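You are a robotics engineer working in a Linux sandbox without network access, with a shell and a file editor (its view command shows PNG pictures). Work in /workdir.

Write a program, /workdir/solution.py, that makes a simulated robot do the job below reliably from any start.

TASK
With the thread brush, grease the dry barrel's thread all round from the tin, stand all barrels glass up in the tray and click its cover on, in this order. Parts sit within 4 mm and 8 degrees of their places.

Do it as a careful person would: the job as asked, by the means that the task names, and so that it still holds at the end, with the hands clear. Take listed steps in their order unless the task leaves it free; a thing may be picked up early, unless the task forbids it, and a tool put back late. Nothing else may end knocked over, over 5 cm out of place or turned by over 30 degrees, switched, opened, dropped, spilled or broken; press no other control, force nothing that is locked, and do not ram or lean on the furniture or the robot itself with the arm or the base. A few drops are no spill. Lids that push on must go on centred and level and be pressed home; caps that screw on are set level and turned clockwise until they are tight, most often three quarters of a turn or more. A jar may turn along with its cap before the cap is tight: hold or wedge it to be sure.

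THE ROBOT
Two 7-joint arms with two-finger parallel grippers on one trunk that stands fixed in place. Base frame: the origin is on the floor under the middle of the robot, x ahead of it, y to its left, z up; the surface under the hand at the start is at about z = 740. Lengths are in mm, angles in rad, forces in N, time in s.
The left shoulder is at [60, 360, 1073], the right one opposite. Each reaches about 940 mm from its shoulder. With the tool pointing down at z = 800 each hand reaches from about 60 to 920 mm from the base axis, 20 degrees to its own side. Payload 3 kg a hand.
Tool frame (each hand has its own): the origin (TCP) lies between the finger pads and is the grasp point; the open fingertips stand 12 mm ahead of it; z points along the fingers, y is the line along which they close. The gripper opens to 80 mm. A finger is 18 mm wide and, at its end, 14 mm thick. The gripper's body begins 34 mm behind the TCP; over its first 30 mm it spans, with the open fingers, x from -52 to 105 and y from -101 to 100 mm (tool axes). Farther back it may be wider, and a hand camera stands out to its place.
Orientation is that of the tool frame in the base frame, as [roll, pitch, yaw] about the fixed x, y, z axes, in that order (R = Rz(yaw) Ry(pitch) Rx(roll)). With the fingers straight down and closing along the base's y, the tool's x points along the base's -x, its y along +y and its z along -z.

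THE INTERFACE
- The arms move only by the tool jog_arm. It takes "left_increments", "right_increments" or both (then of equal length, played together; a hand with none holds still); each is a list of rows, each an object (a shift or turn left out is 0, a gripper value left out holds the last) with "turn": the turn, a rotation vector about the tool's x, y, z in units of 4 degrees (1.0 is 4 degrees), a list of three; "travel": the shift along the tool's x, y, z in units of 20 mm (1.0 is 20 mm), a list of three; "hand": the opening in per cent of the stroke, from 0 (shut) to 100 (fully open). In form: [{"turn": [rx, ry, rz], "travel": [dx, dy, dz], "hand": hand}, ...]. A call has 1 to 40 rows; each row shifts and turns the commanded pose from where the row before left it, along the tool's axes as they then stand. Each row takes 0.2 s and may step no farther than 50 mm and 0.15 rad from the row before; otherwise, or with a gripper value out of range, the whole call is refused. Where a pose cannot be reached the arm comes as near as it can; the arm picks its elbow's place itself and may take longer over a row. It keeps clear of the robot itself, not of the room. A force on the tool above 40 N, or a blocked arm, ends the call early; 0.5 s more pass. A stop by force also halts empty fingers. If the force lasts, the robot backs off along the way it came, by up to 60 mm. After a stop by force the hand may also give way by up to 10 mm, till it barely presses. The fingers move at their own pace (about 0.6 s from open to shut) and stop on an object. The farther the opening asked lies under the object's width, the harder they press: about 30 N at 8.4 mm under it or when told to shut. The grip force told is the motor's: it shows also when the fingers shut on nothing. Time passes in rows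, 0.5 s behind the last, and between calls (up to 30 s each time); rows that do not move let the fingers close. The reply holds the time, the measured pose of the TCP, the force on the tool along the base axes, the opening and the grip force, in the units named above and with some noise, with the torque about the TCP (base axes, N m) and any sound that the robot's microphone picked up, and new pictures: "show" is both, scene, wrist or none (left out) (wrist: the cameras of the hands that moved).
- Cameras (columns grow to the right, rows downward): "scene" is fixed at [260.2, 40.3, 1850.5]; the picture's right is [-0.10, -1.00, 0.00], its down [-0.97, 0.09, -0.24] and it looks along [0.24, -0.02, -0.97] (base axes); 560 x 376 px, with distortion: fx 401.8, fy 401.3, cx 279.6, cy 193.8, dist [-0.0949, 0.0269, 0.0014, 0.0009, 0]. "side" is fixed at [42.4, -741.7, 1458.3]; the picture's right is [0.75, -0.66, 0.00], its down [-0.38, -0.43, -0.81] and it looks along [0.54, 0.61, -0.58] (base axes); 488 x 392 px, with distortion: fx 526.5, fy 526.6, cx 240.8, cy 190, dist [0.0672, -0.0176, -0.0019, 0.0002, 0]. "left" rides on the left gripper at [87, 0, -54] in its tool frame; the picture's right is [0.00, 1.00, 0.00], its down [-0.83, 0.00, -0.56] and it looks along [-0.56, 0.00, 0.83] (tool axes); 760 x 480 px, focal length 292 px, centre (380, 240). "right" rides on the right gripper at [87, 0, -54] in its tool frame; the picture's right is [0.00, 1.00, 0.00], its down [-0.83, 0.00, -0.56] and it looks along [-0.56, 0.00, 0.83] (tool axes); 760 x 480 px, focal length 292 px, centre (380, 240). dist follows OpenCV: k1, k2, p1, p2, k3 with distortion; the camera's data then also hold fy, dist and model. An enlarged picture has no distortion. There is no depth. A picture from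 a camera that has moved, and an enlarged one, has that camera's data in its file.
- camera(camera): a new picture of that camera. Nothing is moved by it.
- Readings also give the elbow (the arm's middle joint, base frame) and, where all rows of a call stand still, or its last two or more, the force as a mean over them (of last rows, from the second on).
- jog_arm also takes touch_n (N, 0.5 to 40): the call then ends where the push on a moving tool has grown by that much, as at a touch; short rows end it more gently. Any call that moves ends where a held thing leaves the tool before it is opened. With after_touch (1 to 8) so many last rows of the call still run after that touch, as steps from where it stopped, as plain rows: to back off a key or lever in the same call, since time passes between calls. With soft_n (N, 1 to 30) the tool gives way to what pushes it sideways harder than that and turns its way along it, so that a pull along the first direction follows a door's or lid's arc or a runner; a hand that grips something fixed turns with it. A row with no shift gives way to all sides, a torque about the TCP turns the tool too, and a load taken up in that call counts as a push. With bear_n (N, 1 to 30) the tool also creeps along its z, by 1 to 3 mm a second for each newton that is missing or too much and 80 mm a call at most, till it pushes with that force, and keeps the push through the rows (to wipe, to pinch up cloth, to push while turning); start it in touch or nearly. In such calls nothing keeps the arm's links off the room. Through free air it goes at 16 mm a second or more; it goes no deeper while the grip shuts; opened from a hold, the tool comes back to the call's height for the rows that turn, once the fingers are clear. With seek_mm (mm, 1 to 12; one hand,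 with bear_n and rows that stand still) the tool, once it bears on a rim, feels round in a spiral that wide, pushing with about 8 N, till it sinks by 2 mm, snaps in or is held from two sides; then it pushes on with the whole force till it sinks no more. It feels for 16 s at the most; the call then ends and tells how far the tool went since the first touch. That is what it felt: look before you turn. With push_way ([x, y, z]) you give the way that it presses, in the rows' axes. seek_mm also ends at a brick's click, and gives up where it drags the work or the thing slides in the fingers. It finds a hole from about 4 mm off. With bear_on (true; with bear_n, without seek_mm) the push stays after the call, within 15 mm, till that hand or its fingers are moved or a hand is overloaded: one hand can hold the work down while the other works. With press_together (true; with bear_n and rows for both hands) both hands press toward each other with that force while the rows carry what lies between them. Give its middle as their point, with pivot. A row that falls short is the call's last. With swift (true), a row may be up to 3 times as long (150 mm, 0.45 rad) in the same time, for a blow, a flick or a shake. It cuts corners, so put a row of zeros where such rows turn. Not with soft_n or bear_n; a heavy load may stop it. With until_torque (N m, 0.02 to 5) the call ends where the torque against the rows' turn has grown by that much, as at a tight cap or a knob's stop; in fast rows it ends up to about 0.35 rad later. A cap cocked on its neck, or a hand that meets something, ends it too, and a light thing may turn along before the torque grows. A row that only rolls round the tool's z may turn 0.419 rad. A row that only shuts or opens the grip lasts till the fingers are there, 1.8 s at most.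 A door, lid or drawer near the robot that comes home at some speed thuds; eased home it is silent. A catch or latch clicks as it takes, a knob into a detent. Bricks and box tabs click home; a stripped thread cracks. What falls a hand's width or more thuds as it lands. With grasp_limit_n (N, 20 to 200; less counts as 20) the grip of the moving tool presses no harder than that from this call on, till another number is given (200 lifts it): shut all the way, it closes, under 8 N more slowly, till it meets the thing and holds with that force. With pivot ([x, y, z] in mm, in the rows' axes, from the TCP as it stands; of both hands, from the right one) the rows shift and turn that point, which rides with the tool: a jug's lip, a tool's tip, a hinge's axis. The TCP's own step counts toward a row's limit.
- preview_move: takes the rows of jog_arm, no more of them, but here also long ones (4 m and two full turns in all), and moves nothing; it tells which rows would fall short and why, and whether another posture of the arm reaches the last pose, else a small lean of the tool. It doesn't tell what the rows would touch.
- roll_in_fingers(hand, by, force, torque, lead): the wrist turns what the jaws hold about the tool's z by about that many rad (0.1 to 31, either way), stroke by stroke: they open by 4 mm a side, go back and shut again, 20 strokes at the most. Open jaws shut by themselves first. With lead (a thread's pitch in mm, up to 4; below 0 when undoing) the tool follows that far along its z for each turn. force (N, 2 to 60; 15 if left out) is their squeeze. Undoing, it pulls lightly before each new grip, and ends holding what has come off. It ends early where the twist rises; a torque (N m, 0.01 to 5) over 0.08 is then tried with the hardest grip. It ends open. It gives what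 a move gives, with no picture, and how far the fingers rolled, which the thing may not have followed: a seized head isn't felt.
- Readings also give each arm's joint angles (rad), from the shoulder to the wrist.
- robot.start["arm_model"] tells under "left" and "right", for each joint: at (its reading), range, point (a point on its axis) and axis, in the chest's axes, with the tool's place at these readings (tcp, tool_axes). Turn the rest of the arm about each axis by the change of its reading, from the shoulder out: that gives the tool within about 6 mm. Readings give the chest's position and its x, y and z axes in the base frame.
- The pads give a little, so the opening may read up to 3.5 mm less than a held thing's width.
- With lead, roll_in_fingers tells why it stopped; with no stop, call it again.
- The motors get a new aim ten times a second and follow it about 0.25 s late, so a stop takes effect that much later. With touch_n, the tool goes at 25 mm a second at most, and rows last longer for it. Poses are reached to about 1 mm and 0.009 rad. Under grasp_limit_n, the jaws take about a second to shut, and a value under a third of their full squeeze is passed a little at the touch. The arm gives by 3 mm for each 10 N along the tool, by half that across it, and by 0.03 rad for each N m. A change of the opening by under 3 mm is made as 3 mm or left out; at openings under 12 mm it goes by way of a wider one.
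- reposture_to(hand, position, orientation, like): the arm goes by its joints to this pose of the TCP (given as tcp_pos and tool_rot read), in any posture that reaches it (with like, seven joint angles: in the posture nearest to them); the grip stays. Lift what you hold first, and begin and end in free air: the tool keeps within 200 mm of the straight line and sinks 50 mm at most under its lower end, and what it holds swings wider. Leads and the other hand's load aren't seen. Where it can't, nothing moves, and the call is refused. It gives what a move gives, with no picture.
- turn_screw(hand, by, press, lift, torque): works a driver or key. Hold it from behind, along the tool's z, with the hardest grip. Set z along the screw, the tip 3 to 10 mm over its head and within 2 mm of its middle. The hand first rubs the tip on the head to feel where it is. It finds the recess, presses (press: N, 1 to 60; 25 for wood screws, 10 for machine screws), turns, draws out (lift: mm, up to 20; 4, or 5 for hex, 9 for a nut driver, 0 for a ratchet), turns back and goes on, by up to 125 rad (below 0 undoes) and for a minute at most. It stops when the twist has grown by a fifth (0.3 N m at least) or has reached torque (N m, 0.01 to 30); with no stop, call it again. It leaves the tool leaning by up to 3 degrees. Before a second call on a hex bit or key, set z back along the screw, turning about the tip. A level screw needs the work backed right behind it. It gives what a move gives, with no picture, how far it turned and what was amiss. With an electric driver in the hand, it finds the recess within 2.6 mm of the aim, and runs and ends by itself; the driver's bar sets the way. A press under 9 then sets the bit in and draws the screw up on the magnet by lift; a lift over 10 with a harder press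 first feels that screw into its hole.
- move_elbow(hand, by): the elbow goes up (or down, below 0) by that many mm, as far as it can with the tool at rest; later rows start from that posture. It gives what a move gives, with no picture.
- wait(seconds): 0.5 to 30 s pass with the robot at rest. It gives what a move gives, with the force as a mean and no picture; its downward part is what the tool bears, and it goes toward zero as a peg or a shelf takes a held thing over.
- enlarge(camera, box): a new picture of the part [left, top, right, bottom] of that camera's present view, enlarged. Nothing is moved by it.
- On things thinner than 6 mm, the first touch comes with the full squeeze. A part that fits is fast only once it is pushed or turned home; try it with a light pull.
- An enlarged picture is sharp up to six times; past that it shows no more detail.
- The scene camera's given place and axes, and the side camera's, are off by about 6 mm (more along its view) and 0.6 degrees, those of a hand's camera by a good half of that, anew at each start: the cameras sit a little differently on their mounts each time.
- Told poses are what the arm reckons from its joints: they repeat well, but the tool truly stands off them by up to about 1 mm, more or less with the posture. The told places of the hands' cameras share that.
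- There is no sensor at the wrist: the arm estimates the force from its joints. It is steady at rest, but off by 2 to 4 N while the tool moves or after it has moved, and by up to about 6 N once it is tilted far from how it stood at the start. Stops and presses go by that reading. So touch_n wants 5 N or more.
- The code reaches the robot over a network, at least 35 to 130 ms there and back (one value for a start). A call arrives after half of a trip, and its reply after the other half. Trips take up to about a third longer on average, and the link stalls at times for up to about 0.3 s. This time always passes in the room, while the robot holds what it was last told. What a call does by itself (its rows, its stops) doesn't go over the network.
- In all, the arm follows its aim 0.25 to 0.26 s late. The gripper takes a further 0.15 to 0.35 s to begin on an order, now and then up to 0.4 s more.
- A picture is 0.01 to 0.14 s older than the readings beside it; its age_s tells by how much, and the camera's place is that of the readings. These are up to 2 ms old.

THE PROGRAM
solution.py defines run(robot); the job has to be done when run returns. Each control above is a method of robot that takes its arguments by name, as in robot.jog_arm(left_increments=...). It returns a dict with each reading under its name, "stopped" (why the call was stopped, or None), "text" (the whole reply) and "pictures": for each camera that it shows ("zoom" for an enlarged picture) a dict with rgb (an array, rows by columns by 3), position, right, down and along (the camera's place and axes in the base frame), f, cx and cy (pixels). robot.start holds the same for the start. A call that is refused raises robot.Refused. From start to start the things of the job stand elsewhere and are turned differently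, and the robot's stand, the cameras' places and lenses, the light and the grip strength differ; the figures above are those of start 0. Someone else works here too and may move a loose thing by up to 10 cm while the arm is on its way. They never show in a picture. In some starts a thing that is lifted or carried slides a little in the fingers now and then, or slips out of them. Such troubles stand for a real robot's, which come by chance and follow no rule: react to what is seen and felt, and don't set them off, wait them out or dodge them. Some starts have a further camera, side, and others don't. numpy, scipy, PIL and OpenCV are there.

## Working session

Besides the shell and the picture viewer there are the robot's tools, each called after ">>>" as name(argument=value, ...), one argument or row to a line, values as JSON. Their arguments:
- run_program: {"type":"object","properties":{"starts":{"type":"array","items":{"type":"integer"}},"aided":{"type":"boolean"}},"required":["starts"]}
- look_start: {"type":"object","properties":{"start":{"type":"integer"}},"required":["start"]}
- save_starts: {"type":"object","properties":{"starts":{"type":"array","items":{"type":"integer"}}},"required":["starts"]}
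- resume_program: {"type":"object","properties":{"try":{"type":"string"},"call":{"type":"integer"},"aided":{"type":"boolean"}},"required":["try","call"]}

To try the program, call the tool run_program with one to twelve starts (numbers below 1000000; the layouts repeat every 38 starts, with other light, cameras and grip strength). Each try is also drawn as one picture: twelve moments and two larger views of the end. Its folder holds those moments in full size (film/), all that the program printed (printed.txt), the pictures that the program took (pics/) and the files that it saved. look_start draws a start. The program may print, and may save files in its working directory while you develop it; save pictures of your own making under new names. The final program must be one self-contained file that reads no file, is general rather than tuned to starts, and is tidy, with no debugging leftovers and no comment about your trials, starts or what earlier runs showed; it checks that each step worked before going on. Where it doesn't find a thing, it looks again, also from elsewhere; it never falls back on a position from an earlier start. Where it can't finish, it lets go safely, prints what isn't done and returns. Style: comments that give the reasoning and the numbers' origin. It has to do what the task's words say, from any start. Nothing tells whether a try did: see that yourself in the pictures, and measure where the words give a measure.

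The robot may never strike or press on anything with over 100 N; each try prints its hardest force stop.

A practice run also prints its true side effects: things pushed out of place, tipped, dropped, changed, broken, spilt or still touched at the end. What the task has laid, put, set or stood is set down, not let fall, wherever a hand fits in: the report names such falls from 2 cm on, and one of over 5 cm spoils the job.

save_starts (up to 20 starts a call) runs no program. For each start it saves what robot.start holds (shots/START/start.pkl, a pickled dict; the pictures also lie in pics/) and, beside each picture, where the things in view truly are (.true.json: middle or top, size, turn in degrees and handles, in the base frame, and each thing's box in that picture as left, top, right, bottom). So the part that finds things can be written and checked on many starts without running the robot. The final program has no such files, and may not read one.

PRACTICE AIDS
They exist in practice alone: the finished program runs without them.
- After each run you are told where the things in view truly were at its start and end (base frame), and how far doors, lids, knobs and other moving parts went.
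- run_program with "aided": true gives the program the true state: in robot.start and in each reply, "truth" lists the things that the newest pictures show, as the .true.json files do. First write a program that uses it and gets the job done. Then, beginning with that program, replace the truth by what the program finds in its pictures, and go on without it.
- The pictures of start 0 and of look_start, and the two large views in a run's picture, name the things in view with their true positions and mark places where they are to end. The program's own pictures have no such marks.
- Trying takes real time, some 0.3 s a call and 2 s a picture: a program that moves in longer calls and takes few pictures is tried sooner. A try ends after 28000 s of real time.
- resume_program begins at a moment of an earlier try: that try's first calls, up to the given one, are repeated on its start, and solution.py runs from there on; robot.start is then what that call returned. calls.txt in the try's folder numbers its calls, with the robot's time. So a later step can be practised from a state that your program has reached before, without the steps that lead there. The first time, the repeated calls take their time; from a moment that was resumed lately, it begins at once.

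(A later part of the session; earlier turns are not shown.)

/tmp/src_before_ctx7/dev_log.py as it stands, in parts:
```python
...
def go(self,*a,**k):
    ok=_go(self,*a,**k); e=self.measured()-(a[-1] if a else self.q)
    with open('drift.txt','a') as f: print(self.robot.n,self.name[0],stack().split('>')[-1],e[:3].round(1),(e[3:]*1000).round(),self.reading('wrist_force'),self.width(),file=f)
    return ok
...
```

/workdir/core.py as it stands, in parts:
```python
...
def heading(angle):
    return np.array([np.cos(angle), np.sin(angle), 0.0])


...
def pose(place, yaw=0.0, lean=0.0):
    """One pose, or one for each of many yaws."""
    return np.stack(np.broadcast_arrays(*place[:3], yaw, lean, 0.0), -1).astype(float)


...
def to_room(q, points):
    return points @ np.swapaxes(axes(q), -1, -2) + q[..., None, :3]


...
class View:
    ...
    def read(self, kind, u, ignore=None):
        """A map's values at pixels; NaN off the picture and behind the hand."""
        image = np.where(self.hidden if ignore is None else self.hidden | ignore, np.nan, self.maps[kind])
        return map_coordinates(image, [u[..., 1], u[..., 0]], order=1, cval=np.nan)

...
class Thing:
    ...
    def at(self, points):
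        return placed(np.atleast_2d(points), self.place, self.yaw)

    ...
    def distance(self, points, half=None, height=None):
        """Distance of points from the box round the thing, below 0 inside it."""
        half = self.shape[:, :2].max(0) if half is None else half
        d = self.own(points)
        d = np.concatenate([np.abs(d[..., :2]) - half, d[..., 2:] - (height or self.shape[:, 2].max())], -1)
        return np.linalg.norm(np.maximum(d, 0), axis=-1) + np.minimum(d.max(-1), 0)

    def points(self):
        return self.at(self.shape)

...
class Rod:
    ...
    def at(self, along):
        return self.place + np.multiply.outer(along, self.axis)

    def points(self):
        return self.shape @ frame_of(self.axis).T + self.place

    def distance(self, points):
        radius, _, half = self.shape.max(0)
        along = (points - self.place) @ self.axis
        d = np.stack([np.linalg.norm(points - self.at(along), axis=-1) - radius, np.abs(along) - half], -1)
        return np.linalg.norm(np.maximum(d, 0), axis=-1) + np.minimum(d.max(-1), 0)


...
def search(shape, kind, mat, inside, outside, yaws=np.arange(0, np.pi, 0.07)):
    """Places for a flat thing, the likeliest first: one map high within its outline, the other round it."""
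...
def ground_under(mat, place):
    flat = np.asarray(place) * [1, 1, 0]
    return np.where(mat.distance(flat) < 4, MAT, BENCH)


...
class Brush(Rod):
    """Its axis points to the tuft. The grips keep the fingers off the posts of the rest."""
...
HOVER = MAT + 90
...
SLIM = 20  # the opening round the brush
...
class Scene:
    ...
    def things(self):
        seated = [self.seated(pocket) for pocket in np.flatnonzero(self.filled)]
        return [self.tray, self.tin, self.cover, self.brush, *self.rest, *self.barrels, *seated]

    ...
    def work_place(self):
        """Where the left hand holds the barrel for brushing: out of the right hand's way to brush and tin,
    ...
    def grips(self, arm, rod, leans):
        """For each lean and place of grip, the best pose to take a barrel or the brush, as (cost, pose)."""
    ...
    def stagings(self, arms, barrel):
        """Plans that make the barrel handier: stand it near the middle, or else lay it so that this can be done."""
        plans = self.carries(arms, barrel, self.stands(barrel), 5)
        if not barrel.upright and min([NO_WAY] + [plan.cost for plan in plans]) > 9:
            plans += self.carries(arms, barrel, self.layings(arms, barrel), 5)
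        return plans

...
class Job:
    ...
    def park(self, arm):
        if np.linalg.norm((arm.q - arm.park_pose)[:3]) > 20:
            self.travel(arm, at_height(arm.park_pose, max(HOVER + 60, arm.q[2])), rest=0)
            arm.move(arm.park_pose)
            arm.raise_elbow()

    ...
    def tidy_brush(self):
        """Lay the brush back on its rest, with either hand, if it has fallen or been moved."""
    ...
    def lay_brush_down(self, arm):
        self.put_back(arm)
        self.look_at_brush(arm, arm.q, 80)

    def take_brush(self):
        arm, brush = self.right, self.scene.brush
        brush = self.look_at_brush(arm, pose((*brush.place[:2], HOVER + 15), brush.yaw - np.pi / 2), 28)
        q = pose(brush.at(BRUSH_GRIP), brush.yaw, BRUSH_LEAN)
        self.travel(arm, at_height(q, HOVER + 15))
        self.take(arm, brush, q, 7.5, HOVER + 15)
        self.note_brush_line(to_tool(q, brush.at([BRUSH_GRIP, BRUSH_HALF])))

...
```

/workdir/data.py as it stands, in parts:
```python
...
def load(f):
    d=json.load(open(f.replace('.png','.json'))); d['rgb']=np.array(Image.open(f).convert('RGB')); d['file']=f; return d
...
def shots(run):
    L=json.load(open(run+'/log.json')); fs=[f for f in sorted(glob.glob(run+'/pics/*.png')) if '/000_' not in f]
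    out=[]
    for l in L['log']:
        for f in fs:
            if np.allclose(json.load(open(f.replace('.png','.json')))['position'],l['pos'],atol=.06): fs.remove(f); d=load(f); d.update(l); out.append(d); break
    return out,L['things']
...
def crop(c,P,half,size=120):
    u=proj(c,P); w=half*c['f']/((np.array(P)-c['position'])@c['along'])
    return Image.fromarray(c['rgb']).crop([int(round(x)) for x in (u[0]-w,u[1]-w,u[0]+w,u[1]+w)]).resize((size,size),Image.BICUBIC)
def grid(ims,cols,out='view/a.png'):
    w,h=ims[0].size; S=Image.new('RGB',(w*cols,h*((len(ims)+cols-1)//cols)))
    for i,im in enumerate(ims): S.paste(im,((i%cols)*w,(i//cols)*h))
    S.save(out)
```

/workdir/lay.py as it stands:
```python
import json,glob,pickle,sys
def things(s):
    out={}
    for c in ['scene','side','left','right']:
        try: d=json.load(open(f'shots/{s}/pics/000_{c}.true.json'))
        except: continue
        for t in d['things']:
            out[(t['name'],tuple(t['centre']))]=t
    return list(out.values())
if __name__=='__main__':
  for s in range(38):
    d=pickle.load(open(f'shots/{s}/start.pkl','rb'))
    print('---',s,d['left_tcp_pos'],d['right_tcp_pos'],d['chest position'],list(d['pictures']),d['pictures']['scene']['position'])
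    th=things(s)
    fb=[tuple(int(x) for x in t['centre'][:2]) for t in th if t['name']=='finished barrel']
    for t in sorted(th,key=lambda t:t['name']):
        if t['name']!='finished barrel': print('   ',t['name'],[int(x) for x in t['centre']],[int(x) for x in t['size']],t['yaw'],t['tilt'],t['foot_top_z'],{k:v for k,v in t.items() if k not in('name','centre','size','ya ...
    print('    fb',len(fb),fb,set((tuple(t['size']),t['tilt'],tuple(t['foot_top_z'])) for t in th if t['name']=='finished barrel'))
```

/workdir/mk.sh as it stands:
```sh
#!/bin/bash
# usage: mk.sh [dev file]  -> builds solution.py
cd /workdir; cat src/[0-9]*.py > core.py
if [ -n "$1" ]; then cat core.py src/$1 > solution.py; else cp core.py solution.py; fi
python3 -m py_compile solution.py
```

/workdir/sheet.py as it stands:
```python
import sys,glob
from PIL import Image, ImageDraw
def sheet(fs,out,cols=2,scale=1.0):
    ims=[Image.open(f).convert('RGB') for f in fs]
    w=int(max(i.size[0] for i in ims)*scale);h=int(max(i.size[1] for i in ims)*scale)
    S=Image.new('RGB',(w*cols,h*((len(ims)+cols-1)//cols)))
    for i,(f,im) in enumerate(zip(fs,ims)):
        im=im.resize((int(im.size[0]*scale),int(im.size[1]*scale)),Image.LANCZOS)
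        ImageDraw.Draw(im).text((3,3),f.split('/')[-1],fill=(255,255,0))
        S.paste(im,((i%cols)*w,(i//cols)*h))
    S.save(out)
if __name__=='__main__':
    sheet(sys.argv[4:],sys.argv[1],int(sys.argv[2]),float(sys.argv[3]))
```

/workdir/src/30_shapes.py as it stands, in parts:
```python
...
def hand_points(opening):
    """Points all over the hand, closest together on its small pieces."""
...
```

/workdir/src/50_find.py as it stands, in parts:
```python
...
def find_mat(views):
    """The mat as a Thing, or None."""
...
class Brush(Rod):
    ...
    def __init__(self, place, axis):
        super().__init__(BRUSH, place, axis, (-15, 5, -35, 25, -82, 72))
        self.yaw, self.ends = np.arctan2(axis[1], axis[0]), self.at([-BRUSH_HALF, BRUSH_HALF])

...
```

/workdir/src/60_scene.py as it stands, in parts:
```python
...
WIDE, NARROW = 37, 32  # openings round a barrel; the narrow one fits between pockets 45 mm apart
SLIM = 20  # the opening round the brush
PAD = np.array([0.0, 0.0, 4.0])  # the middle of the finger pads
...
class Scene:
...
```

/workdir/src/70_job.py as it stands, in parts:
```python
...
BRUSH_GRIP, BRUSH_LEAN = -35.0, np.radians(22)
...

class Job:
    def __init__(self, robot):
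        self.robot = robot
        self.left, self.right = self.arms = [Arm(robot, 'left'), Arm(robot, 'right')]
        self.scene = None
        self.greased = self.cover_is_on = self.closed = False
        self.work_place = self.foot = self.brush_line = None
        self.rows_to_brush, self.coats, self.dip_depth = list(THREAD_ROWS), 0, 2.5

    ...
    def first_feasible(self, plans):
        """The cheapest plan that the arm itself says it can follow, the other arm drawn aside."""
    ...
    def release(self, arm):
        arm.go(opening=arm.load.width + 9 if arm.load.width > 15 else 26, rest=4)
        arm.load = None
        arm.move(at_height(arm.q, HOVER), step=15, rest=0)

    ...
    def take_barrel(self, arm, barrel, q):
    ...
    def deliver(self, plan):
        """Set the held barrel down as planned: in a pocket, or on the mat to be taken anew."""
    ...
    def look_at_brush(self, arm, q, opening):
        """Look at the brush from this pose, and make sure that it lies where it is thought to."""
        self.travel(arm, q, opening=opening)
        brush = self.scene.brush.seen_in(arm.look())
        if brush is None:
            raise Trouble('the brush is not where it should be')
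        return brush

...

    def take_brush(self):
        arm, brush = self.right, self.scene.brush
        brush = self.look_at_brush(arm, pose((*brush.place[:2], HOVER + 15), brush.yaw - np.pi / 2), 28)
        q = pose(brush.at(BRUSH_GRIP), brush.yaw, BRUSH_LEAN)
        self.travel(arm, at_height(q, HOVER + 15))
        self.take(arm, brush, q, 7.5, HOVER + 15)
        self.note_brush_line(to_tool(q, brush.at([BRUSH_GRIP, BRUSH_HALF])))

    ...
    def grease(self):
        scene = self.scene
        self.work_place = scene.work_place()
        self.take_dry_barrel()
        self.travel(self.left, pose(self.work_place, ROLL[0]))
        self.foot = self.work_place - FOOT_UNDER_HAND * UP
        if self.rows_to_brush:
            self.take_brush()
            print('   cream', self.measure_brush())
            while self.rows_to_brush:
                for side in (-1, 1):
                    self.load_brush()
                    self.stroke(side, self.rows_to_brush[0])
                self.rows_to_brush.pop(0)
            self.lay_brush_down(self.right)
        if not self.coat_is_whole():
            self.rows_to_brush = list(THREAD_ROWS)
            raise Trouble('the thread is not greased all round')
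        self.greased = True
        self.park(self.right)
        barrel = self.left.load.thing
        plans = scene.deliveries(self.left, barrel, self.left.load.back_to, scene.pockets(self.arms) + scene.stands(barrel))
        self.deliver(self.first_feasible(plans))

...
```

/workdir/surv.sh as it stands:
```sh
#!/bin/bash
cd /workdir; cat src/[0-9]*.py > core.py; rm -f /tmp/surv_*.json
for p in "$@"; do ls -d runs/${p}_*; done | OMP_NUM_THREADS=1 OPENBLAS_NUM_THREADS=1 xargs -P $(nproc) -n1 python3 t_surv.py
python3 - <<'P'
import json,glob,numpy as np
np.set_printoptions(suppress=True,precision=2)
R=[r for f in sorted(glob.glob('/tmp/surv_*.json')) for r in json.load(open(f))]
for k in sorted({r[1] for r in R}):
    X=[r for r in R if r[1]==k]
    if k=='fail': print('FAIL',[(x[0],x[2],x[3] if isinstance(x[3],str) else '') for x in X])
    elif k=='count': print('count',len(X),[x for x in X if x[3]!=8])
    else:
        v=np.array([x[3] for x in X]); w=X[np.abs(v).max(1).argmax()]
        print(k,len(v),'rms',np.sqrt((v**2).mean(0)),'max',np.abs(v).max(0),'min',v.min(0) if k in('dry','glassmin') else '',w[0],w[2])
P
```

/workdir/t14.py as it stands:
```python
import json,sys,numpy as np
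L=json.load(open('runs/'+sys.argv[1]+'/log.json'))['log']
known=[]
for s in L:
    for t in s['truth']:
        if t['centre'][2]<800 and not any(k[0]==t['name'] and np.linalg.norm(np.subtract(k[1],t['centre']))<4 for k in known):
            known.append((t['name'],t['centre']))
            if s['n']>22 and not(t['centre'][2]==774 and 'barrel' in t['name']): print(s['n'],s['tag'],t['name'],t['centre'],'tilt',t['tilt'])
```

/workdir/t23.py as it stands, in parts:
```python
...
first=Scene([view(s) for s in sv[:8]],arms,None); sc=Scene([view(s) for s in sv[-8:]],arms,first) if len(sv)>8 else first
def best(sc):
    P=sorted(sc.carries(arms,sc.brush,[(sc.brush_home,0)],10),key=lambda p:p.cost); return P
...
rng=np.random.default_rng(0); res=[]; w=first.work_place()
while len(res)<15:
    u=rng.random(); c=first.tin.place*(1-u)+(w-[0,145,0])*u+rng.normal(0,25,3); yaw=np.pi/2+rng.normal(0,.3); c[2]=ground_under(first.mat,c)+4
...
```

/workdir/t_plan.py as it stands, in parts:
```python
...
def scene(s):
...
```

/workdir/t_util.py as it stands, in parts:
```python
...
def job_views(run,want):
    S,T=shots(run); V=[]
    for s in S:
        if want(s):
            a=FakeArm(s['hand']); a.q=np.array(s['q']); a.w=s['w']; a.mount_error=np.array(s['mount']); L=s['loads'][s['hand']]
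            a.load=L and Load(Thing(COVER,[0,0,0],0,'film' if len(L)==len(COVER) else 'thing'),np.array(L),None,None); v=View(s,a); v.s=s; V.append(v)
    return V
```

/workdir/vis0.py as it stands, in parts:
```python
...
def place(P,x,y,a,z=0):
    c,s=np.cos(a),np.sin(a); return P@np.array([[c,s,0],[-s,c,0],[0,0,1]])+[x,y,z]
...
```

```bash
cd /workdir && cat >> t23.py <<'E'
if len(sys.argv)>2:
  ims=[]; n=0
  while len(ims)<6:
    u=rng.random(); c=first.tin.place*(1-u)+(w-[0,145,0])*u+rng.normal(0,25,3); yaw=np.pi/2+rng.normal(0,.3); c[2]=ground_under(first.mat,c)+4
    b=Brush(c,heading(yaw)); pts=b.at(np.arange(-105,106,5))
    if min(t.distance(pts).min() for t in first.things() if not isinstance(t,Brush))<4: continue
    first.brush=b; n+=1
    if best(first): continue
    im=np.full((300,300,3),255,np.uint8); f=lambda P:((P[:,:2]-c[:2])[:,::-1]*-1+150).astype(np.int32)
    for t in first.things()+[first.mat]: cv2.polylines(im,[cv2.convexHull(f(t.points()))],True,(255,0,0) if t is b else (0,0,0),1)
    cv2.putText(im,str(len(list(first.grips(A['left'],b,[0,.3,-.3]))))+' '+str(n),(5,15),0,.5,(0,0,255)); ims.append(Image.fromarray(im))
  grid(ims,6,'view/'+sys.argv[2]+'.png')
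E
sed -i 's/while len(res)<15/while len(res)<15*(len(sys.argv)<3)/' t23.py
export OMP_NUM_THREADS=1 OPENBLAS_NUM_THREADS=1; python3 t23.py runs/052_start112 c >/dev/null & python3 t23.py runs/052_start110 d > /dev/null; wait; python3 sheet.py view/a.png 1 1 view/c.png view/d.png
```

```text
(no output)
```

View /workdir/view/a.png

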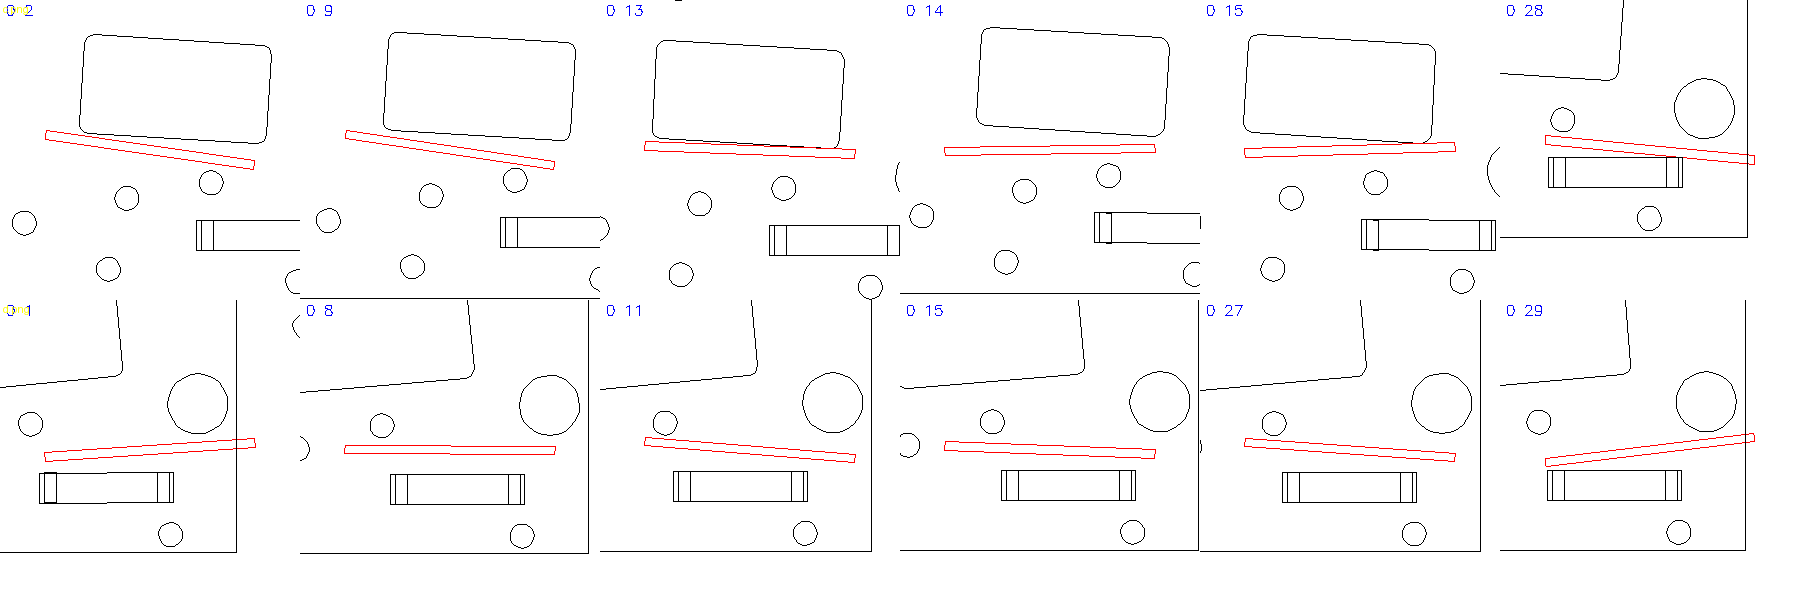

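```bash
cd /workdir && python3 - <<'E'
import glob,re,json,os
import numpy as np
tot=0; slip=0; fb=0; fbar=0
for d in sorted(glob.glob('runs/0[345]*_start*')):
    if not os.path.exists(d+'/out.txt') or not os.path.exists(d+'/log.json'): continue
    L=open(d+'/out.txt').read().split('\n')
    if not any('cream' in l for l in L): continue
    tot+=1
    ev=[l for l in L if 'left the tool' in l and l.startswith('  #')]
    if not ev: continue
    slip+=1; log=json.load(open(d+'/log.json'))['log']
    br=[l for l in ev if '(right hand)' in l and re.search('brush|stroke|dip|grease>put_back|clear_hands',l)]
    fb+=len(br); fbar+=len(ev)-len(br); out=[]
    for l in br:
        n=int(l.split()[1]); T=[t for e in log if e['n']>n for t in e['truth'] if t['name']=='thread brush'][:1]; H=[t for e in log for t in e['truth'] if t['name']=='thread brush'][0]
        out.append((l.split()[2].split('>',1)[1], T and (np.array(T[0]['centre'])-H['centre']).astype(int).tolist(), T and T[0]['yaw']))
    print(d[5:],len(ev),out,'turned',sum('has turned' in l for l in L))
print(tot,slip,fb,fbar)
E
```

```text
031_start111 2 [] turned 0
031_start42 2 [] turned 0
031_start98 2 [] turned 0
033_start93 1 [] turned 0
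038_start128 3 [] turned 0
043_start128 1 [] turned 0
043_start93 1 [] turned 0
045_start78 4 [] turned 0
046_start100 2 [] turned 0
049_start101 4 [] turned 0
051_start101 2 [] turned 0
052_start103 2 [('load_brush>measure_brush>travel', [-5, 31, -3], 77.0)] turned 0
052_start107 1 [] turned 0
052_start108 3 [] turned 0
052_start112 4 [('stroke>stroke', [87, 208, -14], 87.0)] turned 1
46 15 2 32
```

```bash
cd /workdir && sed -i 's/(-15, 5, -35, 25, -82, 72))/(-15, 5, -35, 25, -78, 71, -88, 80))/' src/50_find.py && sed -i 's/^SLIM = 20/SLIM = 17/' src/60_scene.py && cat > src/dev_b.py <<'E'

import types
_S=Scene.__init__
def S(self,views,arms,earlier):
    if earlier is None:
        x=[t for t in arms[0].robot.last['truth'] if 'tin' in t['name']]
        home=(470,-145,774.5) if self_tag(views) else (420,-95,774.5)
        earlier=types.SimpleNamespace(brush_home=Brush(home,heading(np.pi/2)),tin=None,cover=None,brush=None)
    _S(self,views,arms,earlier)
def self_tag(views): return find_mat(views).place[0]>545
Scene.__init__=S
def work(self):
    self.tidy_brush(); self.park(self.left); self.take_brush(); self.lay_brush_down(self.right); self.cover_is_on=True
Job.work=work
E
cat src/dev_log.py src/dev_b.py > src/dev_tmp.py; ./mk.sh dev_tmp.py; sed -n 200,210p runs/052_start103/calls.txt; sed -n 114,122p runs/052_start112/calls.txt; python3 - <<'E'
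from t_util import *
for r in ('103','112'): print(find_mat(job_views('runs/052_start'+r,lambda s:s['tag']=='survey' and s['n']<30)).place)
E
```

```text
200 433.3 s jog_arm
201 435.8 s jog_arm
202 438.4 s jog_arm
203 440.0 s jog_arm
204 441.3 s jog_arm
205 444.4 s jog_arm
206 445.7 s jog_arm
207 448.8 s jog_arm
208 448.9 s camera
209 450.6 s jog_arm
210 450.6 s camera
114 250.7 s move_elbow
115 252.2 s jog_arm
116 254.1 s jog_arm
117 255.1 s jog_arm
118 260.1 s jog_arm
119 261.4 s jog_arm
120 265.1 s jog_arm
121 265.1 s camera
122 267.1 s jog_arm
[583.47 -10.9  740.  ]
[533.  42. 740.]
```

>>> resume_program(
  try="052_start103",
  call=206,
  aided=true,
)

```text
start 103: the program ran to its end; ended at 569 s after 51 calls; force stops 0; side effects: none; picture: runs/057_start103/film.png
truly, at the start (base frame, mm): thread brush middle [470.0, -145.0, 774.0], turned 90.0 degrees; dry barrel middle [699.0, -243.0, 770.0], turned 14.0 degrees; small blister tray middle [642.0, -114.0, 763.0], turned -90.0 degrees; finished barrel middle [541.0, -138.0, 770.0], turned -19.0 degrees; finished barrel middle [446.0, 78.0, 770.0], turned -152.0 degrees; finished barrel middle [539.0, -48.0, 770.0], turned 135.0 degrees; finished barrel middle [726.0, -116.0, 770.0], turned 158.0 degrees; finished barrel middle [580.0, 219.0, 770.0], turned -72.0 degrees; finished barrel middle [489.0, 133.0, 770.0], turned -3.0 degrees; finished barrel middle [746.0, -16.0, 770.0], turned -59.0 degrees; small clear cover middle [651.0, -437.0, 762.0], turned -143.0 degrees; lot hole plate middle [625.0, 115.0, 754.0], turned -94.0 degrees; grease tin middle [530.0, -240.0, 762.0], turned -95.0 degrees; tray leaflet middle [908.0, -7.0, 873.0], turned -99.0 degrees
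truly, at the end (base frame, mm): thread brush middle [470.0, -143.0, 774.0], turned 90.0 degrees; dry barrel middle [491.0, 184.0, 770.0], turned 28.0 degrees; small blister tray middle [642.0, -114.0, 763.0], turned -90.0 degrees; finished barrel middle [541.0, -138.0, 770.0], turned -19.0 degrees; finished barrel middle [446.0, 78.0, 770.0], turned -152.0 degrees; finished barrel middle [539.0, -48.0, 770.0], turned 135.0 degrees; finished barrel middle [726.0, -116.0, 770.0], turned 158.0 degrees; finished barrel middle [580.0, 219.0, 770.0], turned -72.0 degrees; finished barrel middle [489.0, 133.0, 770.0], turned -3.0 degrees; finished barrel middle [746.0, -16.0, 770.0], turned -59.0 degrees; small clear cover middle [651.0, -437.0, 762.0], turned -143.0 degrees; grease tin middle [530.0, -240.0, 762.0], turned -95.0 degrees
```

>>> resume_program(
  try="052_start112",
  call=119,
  aided=true,
)

```text
start 112: the program ran to its end; ended at 383 s after 52 calls; force stops 0; side effects: none; picture: runs/058_start112/film.png
truly, at the start (base frame, mm): thread brush middle [420.0, -95.0, 774.0], turned 90.0 degrees; dry barrel middle [472.0, -45.0, 770.0], turned 160.0 degrees; small blister tray middle [566.0, -9.0, 763.0], turned -94.0 degrees; finished barrel middle [374.0, -132.0, 770.0], turned -6.0 degrees; finished barrel middle [457.0, 39.0, 770.0], turned -43.0 degrees; finished barrel middle [673.0, 60.0, 770.0], turned 27.0 degrees; finished barrel middle [681.0, 263.0, 770.0], turned 65.0 degrees; finished barrel middle [386.0, 58.0, 770.0], turned -17.0 degrees; finished barrel middle [432.0, 142.0, 770.0], turned 113.0 degrees; finished barrel middle [676.0, -134.0, 770.0], turned 14.0 degrees; small clear cover middle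 [586.0, -430.0, 762.0], turned 130.0 degrees; grease tin middle [483.0, -187.0, 762.0], turned -108.0 degrees; lot hole plate middle [575.0, 165.0, 754.0], turned -94.0 degrees; tray leaflet middle [848.0, 44.0, 873.0], turned -91.0 degrees
truly, at the end (base frame, mm): thread brush middle [419.0, -93.0, 774.0], turned 90.0 degrees; dry barrel middle [539.0, 248.0, 770.0], turned 6.0 degrees; small blister tray middle [566.0, -9.0, 763.0], turned -94.0 degrees; finished barrel middle [382.0, -103.0, 770.0], turned -4.0 degrees; finished barrel middle [457.0, 39.0, 770.0], turned -43.0 degrees; finished barrel middle [673.0, 60.0, 770.0], turned 27.0 degrees; finished barrel middle [681.0, 263.0, 770.0], turned 65.0 degrees; finished barrel middle [386.0, 58.0, 770.0], turned -17.0 degrees; finished barrel middle [432.0, 142.0, 770.0], turned 113.0 degrees; finished barrel middle [676.0, -134.0, 770.0], turned 14.0 degrees; small clear cover middle [586.0, -430.0, 762.0], turned 130.0 degrees; grease tin middle [483.0, -187.0, 762.0], turned -108.0 degrees
```

```bash
cd /workdir && cat runs/053*/out.txt runs/054*/out.txt | cut -c1-200
```

```text
cat: 'runs/053*/out.txt': No such file or directory
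cat: 'runs/054*/out.txt': No such file or directory
```

```bash
cd /workdir && cat runs/057*/out.txt runs/058*/out.txt | cut -c1-200; python3 t14.py runs/052_start112 | head -20; awk '$1>=24 && $1<=52' runs/052_start112/drift.txt; python3 - <<'E'
from lay import things
import numpy as np
for s in range(38):
    T=things(s); b=[t for t in T if 'brush' in t['name']][0]
    d=[(np.array(t['centre'])-b['centre'])[:2].astype(int).tolist() for t in T if 'barrel' in t['name']]
    d=[x for x in d if abs(x[0])<62 and -170<x[1]<20]
    if d: print(s,d)
E
```

```text
   tuft [-1.8  4.5 -0.7  1.2 -2.7] 0.68
plan 20 t 481 tidy_brush 0 left 1.2 [462.4, -129.7, 773.2, -1.8, -0.2] [470.0, -160.1, 778.4, -1.6, -0.0]
   tuft [-0.1 -0.4 -1.2] 0.77
   lower 1.2 [ 0.4 -0.6  7.2]
   tuft [-0.2 -0.8  0.8] 0.53
   tuft [ 1.9 -1.2 -0.9] 0.65
   lower -0.5 [-1.3 -0.7  0.4]
   tuft [-1.   1.4 -0.2] 0.71
Not done: greasing the dry barrel, standing all barrels in the tray, clicking the cover on
   tuft [ 0.1 -5.1 -0.1 -0.2  4.5] 0.64
plan 22 t 298 tidy_brush 0 left 3.5 [508.2, 138.0, 766.9, -1.6, -0.2] [420.0, -70.5, 778.5, -1.6, -0.1]
   tuft [ 0.2 -1.2 -0.3] 0.69
  # 30 tidy_brush>lay_brush_down>put_back>lower>lower stopped in row 8 (left hand): the force on the tool changed by as much as was asked; the commanded pose now lies on the row's line, as far along a
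   lower 7.2 [-0.2 -1.6 -1.7]
   tuft [ 0.   1.2 -0.1] 0.74
   tuft [ 2.6  0.9 -0. ] 0.61
  # 45 lay_brush_down>put_back>lower>lower stopped in row 8 (right hand): the force on the tool changed by as much as was asked; the commanded pose now lies on the row's line, as far along as the tool
   lower 8.0 [ 0.8 -0.7  1.6]
   tuft [ 0.8 -0.3 -0.7] 0.66
Not done: greasing the dry barrel, standing all barrels in the tray, clicking the cover on
24 l travel [-0.5 -0.3 -0.5] [-2. -0.  2.] [-1.3 -0.9 -0.4] 37.5
26 l take_barrel [-0.2 -0.1 -0.3] [-2. -0.  2.] [-1.2 -0.8 -0.3] 37.5
27 l take [ 0.1  0.3 -0.1] [-2. -0.  2.] [ 0.1 -0.9  1.3] 37.5
28 l take [-0.  0. -0.] [-1. -0.  1.] [ 0.2 -1.   1.3] 23.0
29 l take [-0.3  0.4 -0.2] [-2. -0.  2.] [ 0.9 -1.  -1.5] 23.0
30 l travel [-0.2 -0.2 -0.1] [1. 2. 4.] [-0.1 -1.  -1.5] 23.0
31 r travel [-0.3  0.1 -0.5] [-0. -2. -2.] [1.5 0.6 0.2] 28.3
33 r travel [ 0.2 -0.3 -0.4] [1. 2. 4.] [ 1.6 -0.1  0.1] 28.3
34 r take [0.  0.1 0.2] [ 4.  0. -6.] [ 1.3  0.  -0.1] 28.3
35 r take [0.  0.  0.1] [-2.  0. -2.] [ 0.7  0.9 -0.7] 7.6
36 r take [ 0.7 -0.2  0.1] [-2.  2.  2.] [ 1.4  0.3 -1.7] 7.6
38 r travel [-0.4  0.2 -0.3] [ 4.  2. -4.] [ 1.6  0.  -1.4] 7.6
39 l roll_to [-0.4  0.  -0.1] [1. 2. 4.] [ 0.1  0.9 -2.1] 23.0
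41 l roll_to [-0.2  0.3 -0.2] [ 6. -2.  2.] [-1.5 -2.9 -0.3] 23.0
43 r travel [-0.4 -0.2  0.3] [-1. -5. -2.] [ 1.4 -0.3 -2.1] 7.6
44 r lower [ 0.2 -0.   0. ] [ 1. -3. -2.] [ 2.5  0.3 -0.2] 7.6
45 r lower [-0.9 -0.2  3.9] [ 1.  1. -2.] [ 1.  -0.4 -1. ] 7.6
46 r release [0. 0. 0.] [ 0. -0.  1.] [ 1.6 -0.3 -1.3] 25.5
47 r release [ 0.3 -0.4  0. ] [-2. -0.  1.] [ 1.5 -0.3 -2.3] 25.5
48 r travel [-0.4  0.4  0.5] [-2.  4.  1.] [ 2.   1.2 -1.4] 25.5
49 r park [-0.2  0.4 -0.1] [-0.  2.  1.] [ 1.5  0.3 -2.3] 25.5
50 l travel [-1.   0.7  1. ] [-7.  4. -2.] [ 0.8  0.2 -2.2] 23.0
51 l lower [-0.2 -0.3 -0.9] [ 2.  5. -2.] [ 0.7 -1.4 -2. ] 23.0
52 l lower [-0.2 -0.3  1.5] [ 2. -4. -4.] [-0.3 -3.7  1. ] 23.0
0 [[56, -9]]
13 [[-55, 5]]
15 [[-61, -32]]
23 [[-58, -13]]
29 [[-33, -68]]
34 [[-47, -67]]
36 [[-46, -37]]
37 [[-43, -64]]Traceback (most recent call last):
  File "/workdir/t14.py", line 2, in <module>
    L=json.load(open('runs/'+sys.argv[1]+'/log.json'))['log']
                ~~~~^^^^^^^^^^^^^^^^^^^^^^^^^^^^^^^^^
FileNotFoundError: [Errno 2] No such file or directory: 'runs/runs/052_start112/log.json'
```

```bash
cd /workdir && python3 t14.py 052_start112 | head -20; python3 t14.py 058_start112 | head; python3 - <<'E'
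from data import *
S,_=shots('runs/052_start112'); ims=[]
for s in S:
    if s['n']<135 and (s['tag'].endswith('take_brush') or s['tag']=='survey' and s['hand']=='right' and abs(s['q'][3]-1.57)<.1): ims.append(crop(s,[400,-110,770],110,400)); print(s['n'],s['tag'])
S,_=shots('runs/058_start112')
for s in S:
    if s['tag'].endswith('look_at_brush'): ims.append(Image.fromarray(s['rgb']).crop([180,0,580,400])); print(s['n'],s['tag'])
grid(ims,4)
E
```

```text
58 survey finished barrel [382.0, -103.0, 770.0] tilt 0
121 survey thread brush [507.0, 113.0, 760.0] tilt 45
121 survey dry barrel [539.0, 248.0, 770.0] tilt 0
34 tidy_brush>lay_brush_down>look_at_brush thread brush [420.0, -96.0, 774.0] tilt 40
17 survey
32 grease>take_brush
69 survey
84 grease>take_brush
133 survey
24 tidy_brush>look_at_brush
34 tidy_brush>lay_brush_down>look_at_brush
38 take_brush>look_at_brush
49 lay_brush_down>look_at_brush
```

View /workdir/view/a.png

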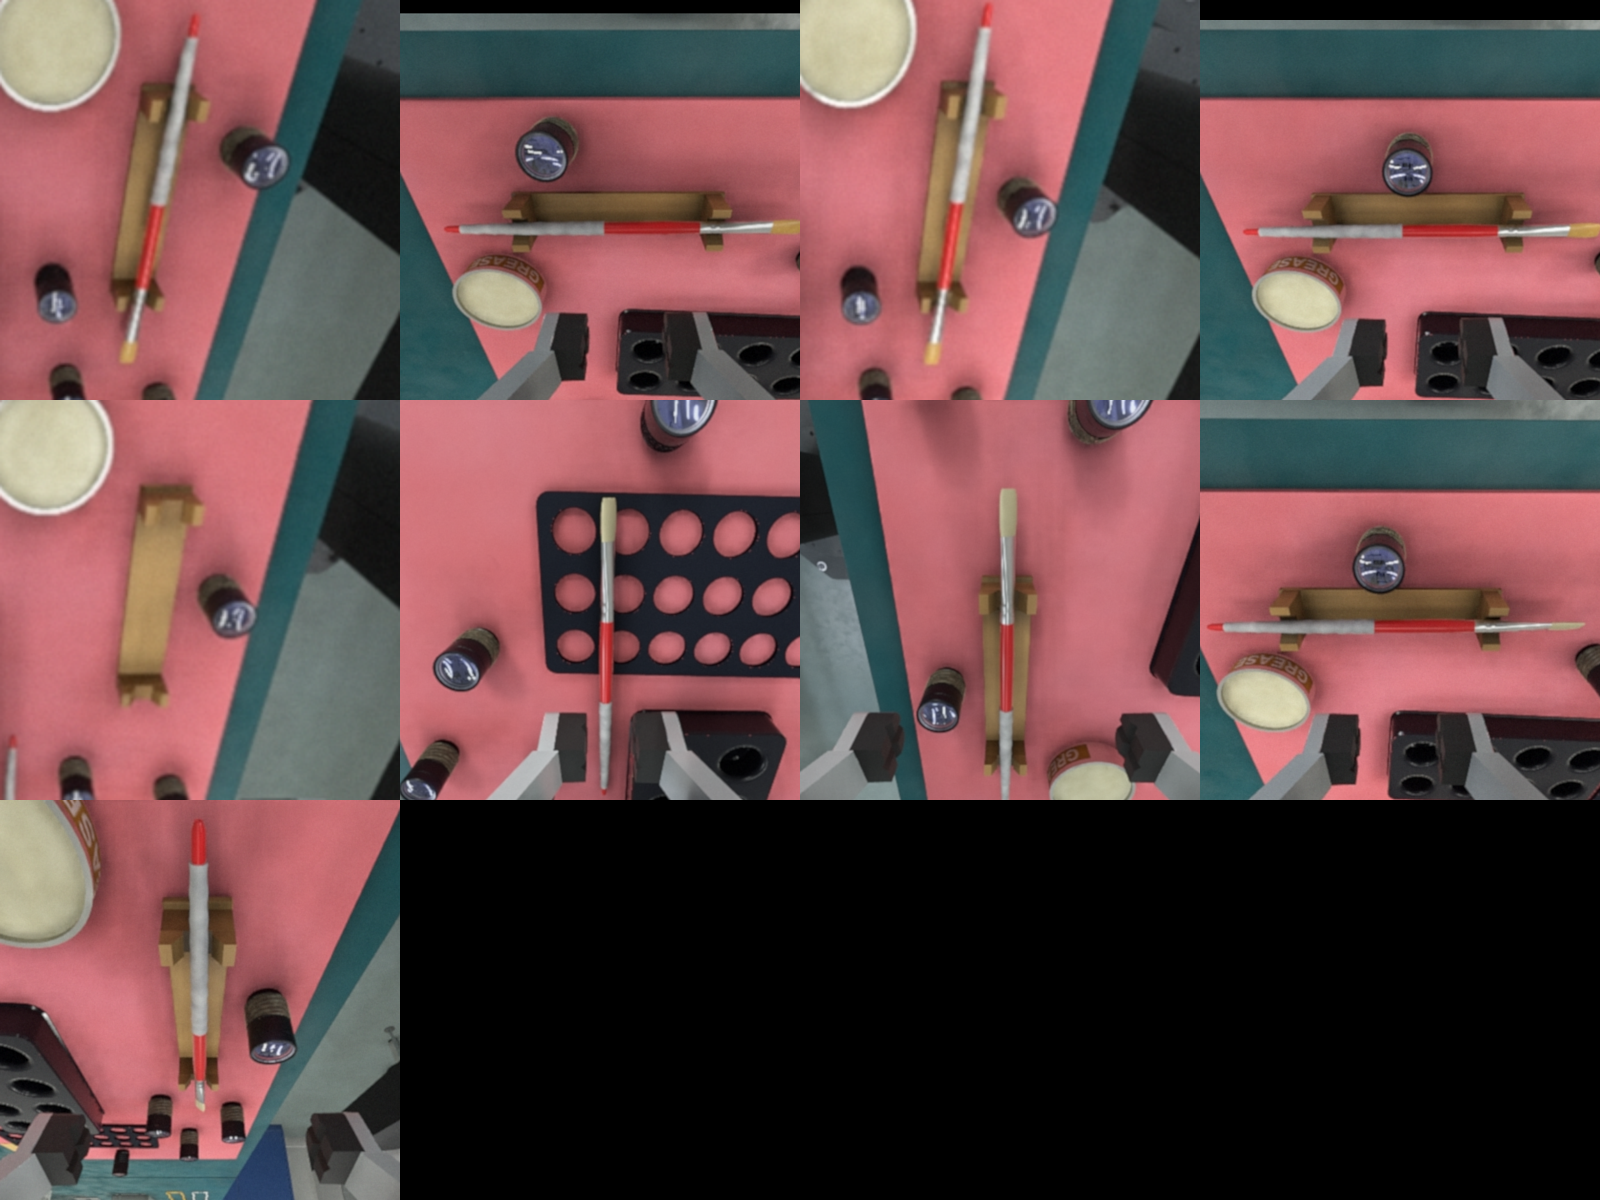

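```bash
cd /workdir && cat > src/dev_w.py <<'E'

def run(robot):
    for c in ('scene','right'):
        r = robot.camera(camera=c)
        print(c, [(t['name'][:5], t['centre'], t['tilt']) for t in r.get('truth', []) if t['centre'][0] < 440 and t['centre'][1] < 0])
E
./mk.sh dev_w.py
```

```text
(no output)
```

>>> resume_program(
  try="052_start112",
  call=38,
  aided=true,
)

```text
start 112: the program ran to its end; ended at 93 s after 2 calls; force stops 0; side effects: tu dry is still touched; picture: runs/059_start112/film.png
truly, at the start (base frame, mm): thread brush middle [420.0, -95.0, 774.0], turned 90.0 degrees; dry barrel middle [472.0, -45.0, 770.0], turned 160.0 degrees; small blister tray middle [566.0, -9.0, 763.0], turned -94.0 degrees; finished barrel middle [374.0, -132.0, 770.0], turned -6.0 degrees; finished barrel middle [457.0, 39.0, 770.0], turned -43.0 degrees; finished barrel middle [673.0, 60.0, 770.0], turned 27.0 degrees; finished barrel middle [681.0, 263.0, 770.0], turned 65.0 degrees; finished barrel middle [386.0, 58.0, 770.0], turned -17.0 degrees; finished barrel middle [432.0, 142.0, 770.0], turned 113.0 degrees; finished barrel middle [676.0, -134.0, 770.0], turned 14.0 degrees; small clear cover middle [586.0, -430.0, 762.0], turned 130.0 degrees; grease tin middle [483.0, -187.0, 762.0], turned -108.0 degrees; lot hole plate middle [575.0, 165.0, 754.0], turned -94.0 degrees; tray leaflet middle [848.0, 44.0, 873.0], turned -91.0 degrees
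truly, at the end (base frame, mm): thread brush middle [543.0, 113.0, 811.0], turned 90.0 degrees; dry barrel middle [544.0, 258.0, 843.0], turned -150.0 degrees; small blister tray middle [566.0, -9.0, 763.0], turned -94.0 degrees; finished barrel middle [374.0, -132.0, 770.0], turned -6.0 degrees; finished barrel middle [457.0, 39.0, 770.0], turned -43.0 degrees; finished barrel middle [673.0, 60.0, 770.0], turned 27.0 degrees; finished barrel middle [681.0, 263.0, 770.0], turned 65.0 degrees; finished barrel middle [386.0, 58.0, 770.0], turned -17.0 degrees; finished barrel middle [432.0, 142.0, 770.0], turned 113.0 degrees; finished barrel middle [676.0, -134.0, 770.0], turned 14.0 degrees; small clear cover middle [586.0, -430.0, 762.0], turned 130.0 degrees; lot hole plate middle [575.0, 165.0, 754.0], turned -94.0 degrees; grease tin middle [483.0, -187.0, 762.0], turned -108.0 degrees; tray leaflet middle [848.0, 44.0, 873.0], turned -91.0 degrees
scene [('finis', [374.0, -132.0, 770.0], 0)]
right [('finis', [374.0, -132.0, 770.0], 0)]
```

>>> resume_program(
  try="052_start112",
  call=45,
  aided=true,
)

```text
start 112: the program ran to its end; ended at 105 s after 2 calls; force stops 0; side effects: tu dry is still touched; picture: runs/060_start112/film.png
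truly, at the start (base frame, mm): thread brush middle [420.0, -95.0, 774.0], turned 90.0 degrees; dry barrel middle [472.0, -45.0, 770.0], turned 160.0 degrees; small blister tray middle [566.0, -9.0, 763.0], turned -94.0 degrees; finished barrel middle [374.0, -132.0, 770.0], turned -6.0 degrees; finished barrel middle [457.0, 39.0, 770.0], turned -43.0 degrees; finished barrel middle [673.0, 60.0, 770.0], turned 27.0 degrees; finished barrel middle [681.0, 263.0, 770.0], turned 65.0 degrees; finished barrel middle [386.0, 58.0, 770.0], turned -17.0 degrees; finished barrel middle [432.0, 142.0, 770.0], turned 113.0 degrees; finished barrel middle [676.0, -134.0, 770.0], turned 14.0 degrees; small clear cover middle [586.0, -430.0, 762.0], turned 130.0 degrees; grease tin middle [483.0, -187.0, 762.0], turned -108.0 degrees; lot hole plate middle [575.0, 165.0, 754.0], turned -94.0 degrees; tray leaflet middle [848.0, 44.0, 873.0], turned -91.0 degrees
truly, at the end (base frame, mm): thread brush middle [422.0, -96.0, 775.0], turned 90.0 degrees; dry barrel middle [544.0, 258.0, 843.0], turned 4.0 degrees; small blister tray middle [566.0, -9.0, 763.0], turned -94.0 degrees; finished barrel middle [374.0, -132.0, 770.0], turned -6.0 degrees; finished barrel middle [457.0, 39.0, 770.0], turned -43.0 degrees; finished barrel middle [673.0, 60.0, 770.0], turned 27.0 degrees; finished barrel middle [681.0, 263.0, 770.0], turned 65.0 degrees; finished barrel middle [386.0, 58.0, 770.0], turned -17.0 degrees; finished barrel middle [432.0, 142.0, 770.0], turned 113.0 degrees; finished barrel middle [676.0, -134.0, 770.0], turned 14.0 degrees; small clear cover middle [586.0, -430.0, 762.0], turned 130.0 degrees; grease tin middle [483.0, -187.0, 762.0], turned -108.0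 degrees; lot hole plate middle [575.0, 165.0, 754.0], turned -94.0 degrees; tray leaflet middle [848.0, 44.0, 873.0], turned -91.0 degrees
scene [('threa', [422.0, -96.0, 775.0], 1), ('finis', [374.0, -132.0, 770.0], 0)]
right [('threa', [422.0, -96.0, 775.0], 1), ('finis', [374.0, -132.0, 770.0], 0)]
```

>>> resume_program(
  try="052_start112",
  call=47,
  aided=true,
)

```text
start 112: the program ran to its end; ended at 108 s after 2 calls; force stops 0; side effects: tu dry is still touched; picture: runs/061_start112/film.png
truly, at the start (base frame, mm): thread brush middle [420.0, -95.0, 774.0], turned 90.0 degrees; dry barrel middle [472.0, -45.0, 770.0], turned 160.0 degrees; small blister tray middle [566.0, -9.0, 763.0], turned -94.0 degrees; finished barrel middle [374.0, -132.0, 770.0], turned -6.0 degrees; finished barrel middle [457.0, 39.0, 770.0], turned -43.0 degrees; finished barrel middle [673.0, 60.0, 770.0], turned 27.0 degrees; finished barrel middle [681.0, 263.0, 770.0], turned 65.0 degrees; finished barrel middle [386.0, 58.0, 770.0], turned -17.0 degrees; finished barrel middle [432.0, 142.0, 770.0], turned 113.0 degrees; finished barrel middle [676.0, -134.0, 770.0], turned 14.0 degrees; small clear cover middle [586.0, -430.0, 762.0], turned 130.0 degrees; grease tin middle [483.0, -187.0, 762.0], turned -108.0 degrees; lot hole plate middle [575.0, 165.0, 754.0], turned -94.0 degrees; tray leaflet middle [848.0, 44.0, 873.0], turned -91.0 degrees
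truly, at the end (base frame, mm): thread brush middle [421.0, -96.0, 774.0], turned 90.0 degrees; dry barrel middle [544.0, 258.0, 843.0], turned 4.0 degrees; small blister tray middle [566.0, -9.0, 763.0], turned -94.0 degrees; finished barrel middle [374.0, -132.0, 770.0], turned -6.0 degrees; finished barrel middle [457.0, 39.0, 770.0], turned -43.0 degrees; finished barrel middle [673.0, 60.0, 770.0], turned 27.0 degrees; finished barrel middle [681.0, 263.0, 770.0], turned 65.0 degrees; finished barrel middle [386.0, 58.0, 770.0], turned -17.0 degrees; finished barrel middle [432.0, 142.0, 770.0], turned 113.0 degrees; finished barrel middle [676.0, -134.0, 770.0], turned 14.0 degrees; small clear cover middle [586.0, -430.0, 762.0], turned 130.0 degrees; grease tin middle [483.0, -187.0, 762.0], turned -108.0 degrees; lot hole plate middle [575.0, 165.0, 754.0], turned -94.0 degrees; tray leaflet middle [848.0, 44.0, 873.0], turned -91.0 degrees
scene [('threa', [421.0, -96.0, 774.0], 0), ('finis', [374.0, -132.0, 770.0], 0)]
right [('threa', [421.0, -96.0, 774.0], 0), ('finis', [374.0, -132.0, 770.0], 0)]
```

```bash
cd /workdir && python3 - <<'E'
def sub(path, a, b):
    s=open(path).read(); assert s.count(a)==1,(path,a,s.count(a)); open(path,'w').write(s.replace(a,b))
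J='src/70_job.py'
sub(J,'''    def take_brush(self):
        arm, brush = self.right, self.scene.brush
        brush = self.look_at_brush(arm, pose((*brush.place[:2], HOVER + 15), brush.yaw - np.pi / 2), 28)
        q = pose(brush.at(BRUSH_GRIP), brush.yaw, BRUSH_LEAN)
''','''    def make_room_for_brush(self):
        """Stand a barrel elsewhere if it is where the hand must go to take the brush."""
        hand = to_room(working_grip(self.scene.brush), hand_points(SLIM))
        for barrel in self.scene.barrels:
            if barrel.distance(hand).min() < 2:
                plan = self.first_feasible(self.scene.stagings(self.arms, barrel))
                self.take_barrel(plan.arm, barrel, plan.take)
                self.deliver(plan)

    def take_brush(self):
        arm, brush = self.right, self.scene.brush
        brush = self.look_at_brush(arm, pose((*brush.place[:2], HOVER + 15), brush.yaw - np.pi / 2), SLIM)
        q = working_grip(brush)
''')
sub(J,'''class Job:''','''def working_grip(brush):
    return pose(brush.at(BRUSH_GRIP), brush.yaw, BRUSH_LEAN)


class Job:''')
sub(J,'''        self.work_place = scene.work_place()
''','''        self.make_room_for_brush()
        self.work_place = scene.work_place()
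''')
sub(J,"arm.go(opening=arm.load.width + 9 if arm.load.width > 15 else 26, rest=4)","arm.go(opening=arm.load.width + 10, rest=4)")
E
sed -i 's/arm.load.width + 10, rest=4/max(arm.load.width + 9, SLIM), rest=4/' src/70_job.py; ./mk.sh dev_log.py; time ./surv.sh 046 2>&1 | tail -20
```

```text
barrel 160 rms [0.88 0.81] max [3.02 2.43] min  046_start83 158
brush 22 rms [0.85 0.73 0.19] max [1.79 1.62 0.51] min  046_start100 80
count 22 []
cov1 13 rms [0.] max [0] min  046_start100 392
cover 22 rms [1.31 1.34 0.31] max [2.92 2.92 0.56] min  046_start94 6
cover3 13 rms [0.79 0.91 0.35] max [1.7  1.9  0.54] min  046_start100 379
dry 12 rms [0.   0.88] max [0.   0.93] min [0.   0.76] 046_start86 6
glassmin 13 rms [0.83] max [0.92] min [0.76] 046_start97 282
hover 106 rms [0.91 0.93] max [3.6  3.01] min  046_start83 369
tin 22 rms [1.   1.12] max [2.86 2.01] min  046_start83 158
tin1 65 rms [1.24 0.97] max [2.75 1.92] min  046_start83 110
tray 22 rms [0.89 1.05 0.33] max [1.75 2.12 0.51] min  046_start94 6
tray3 13 rms [0.87 0.99 0.32] max [1.86 2.03 0.52] min  046_start100 379
real	3m9.084s
user	5m50.833s
sys	0m4.227s
```

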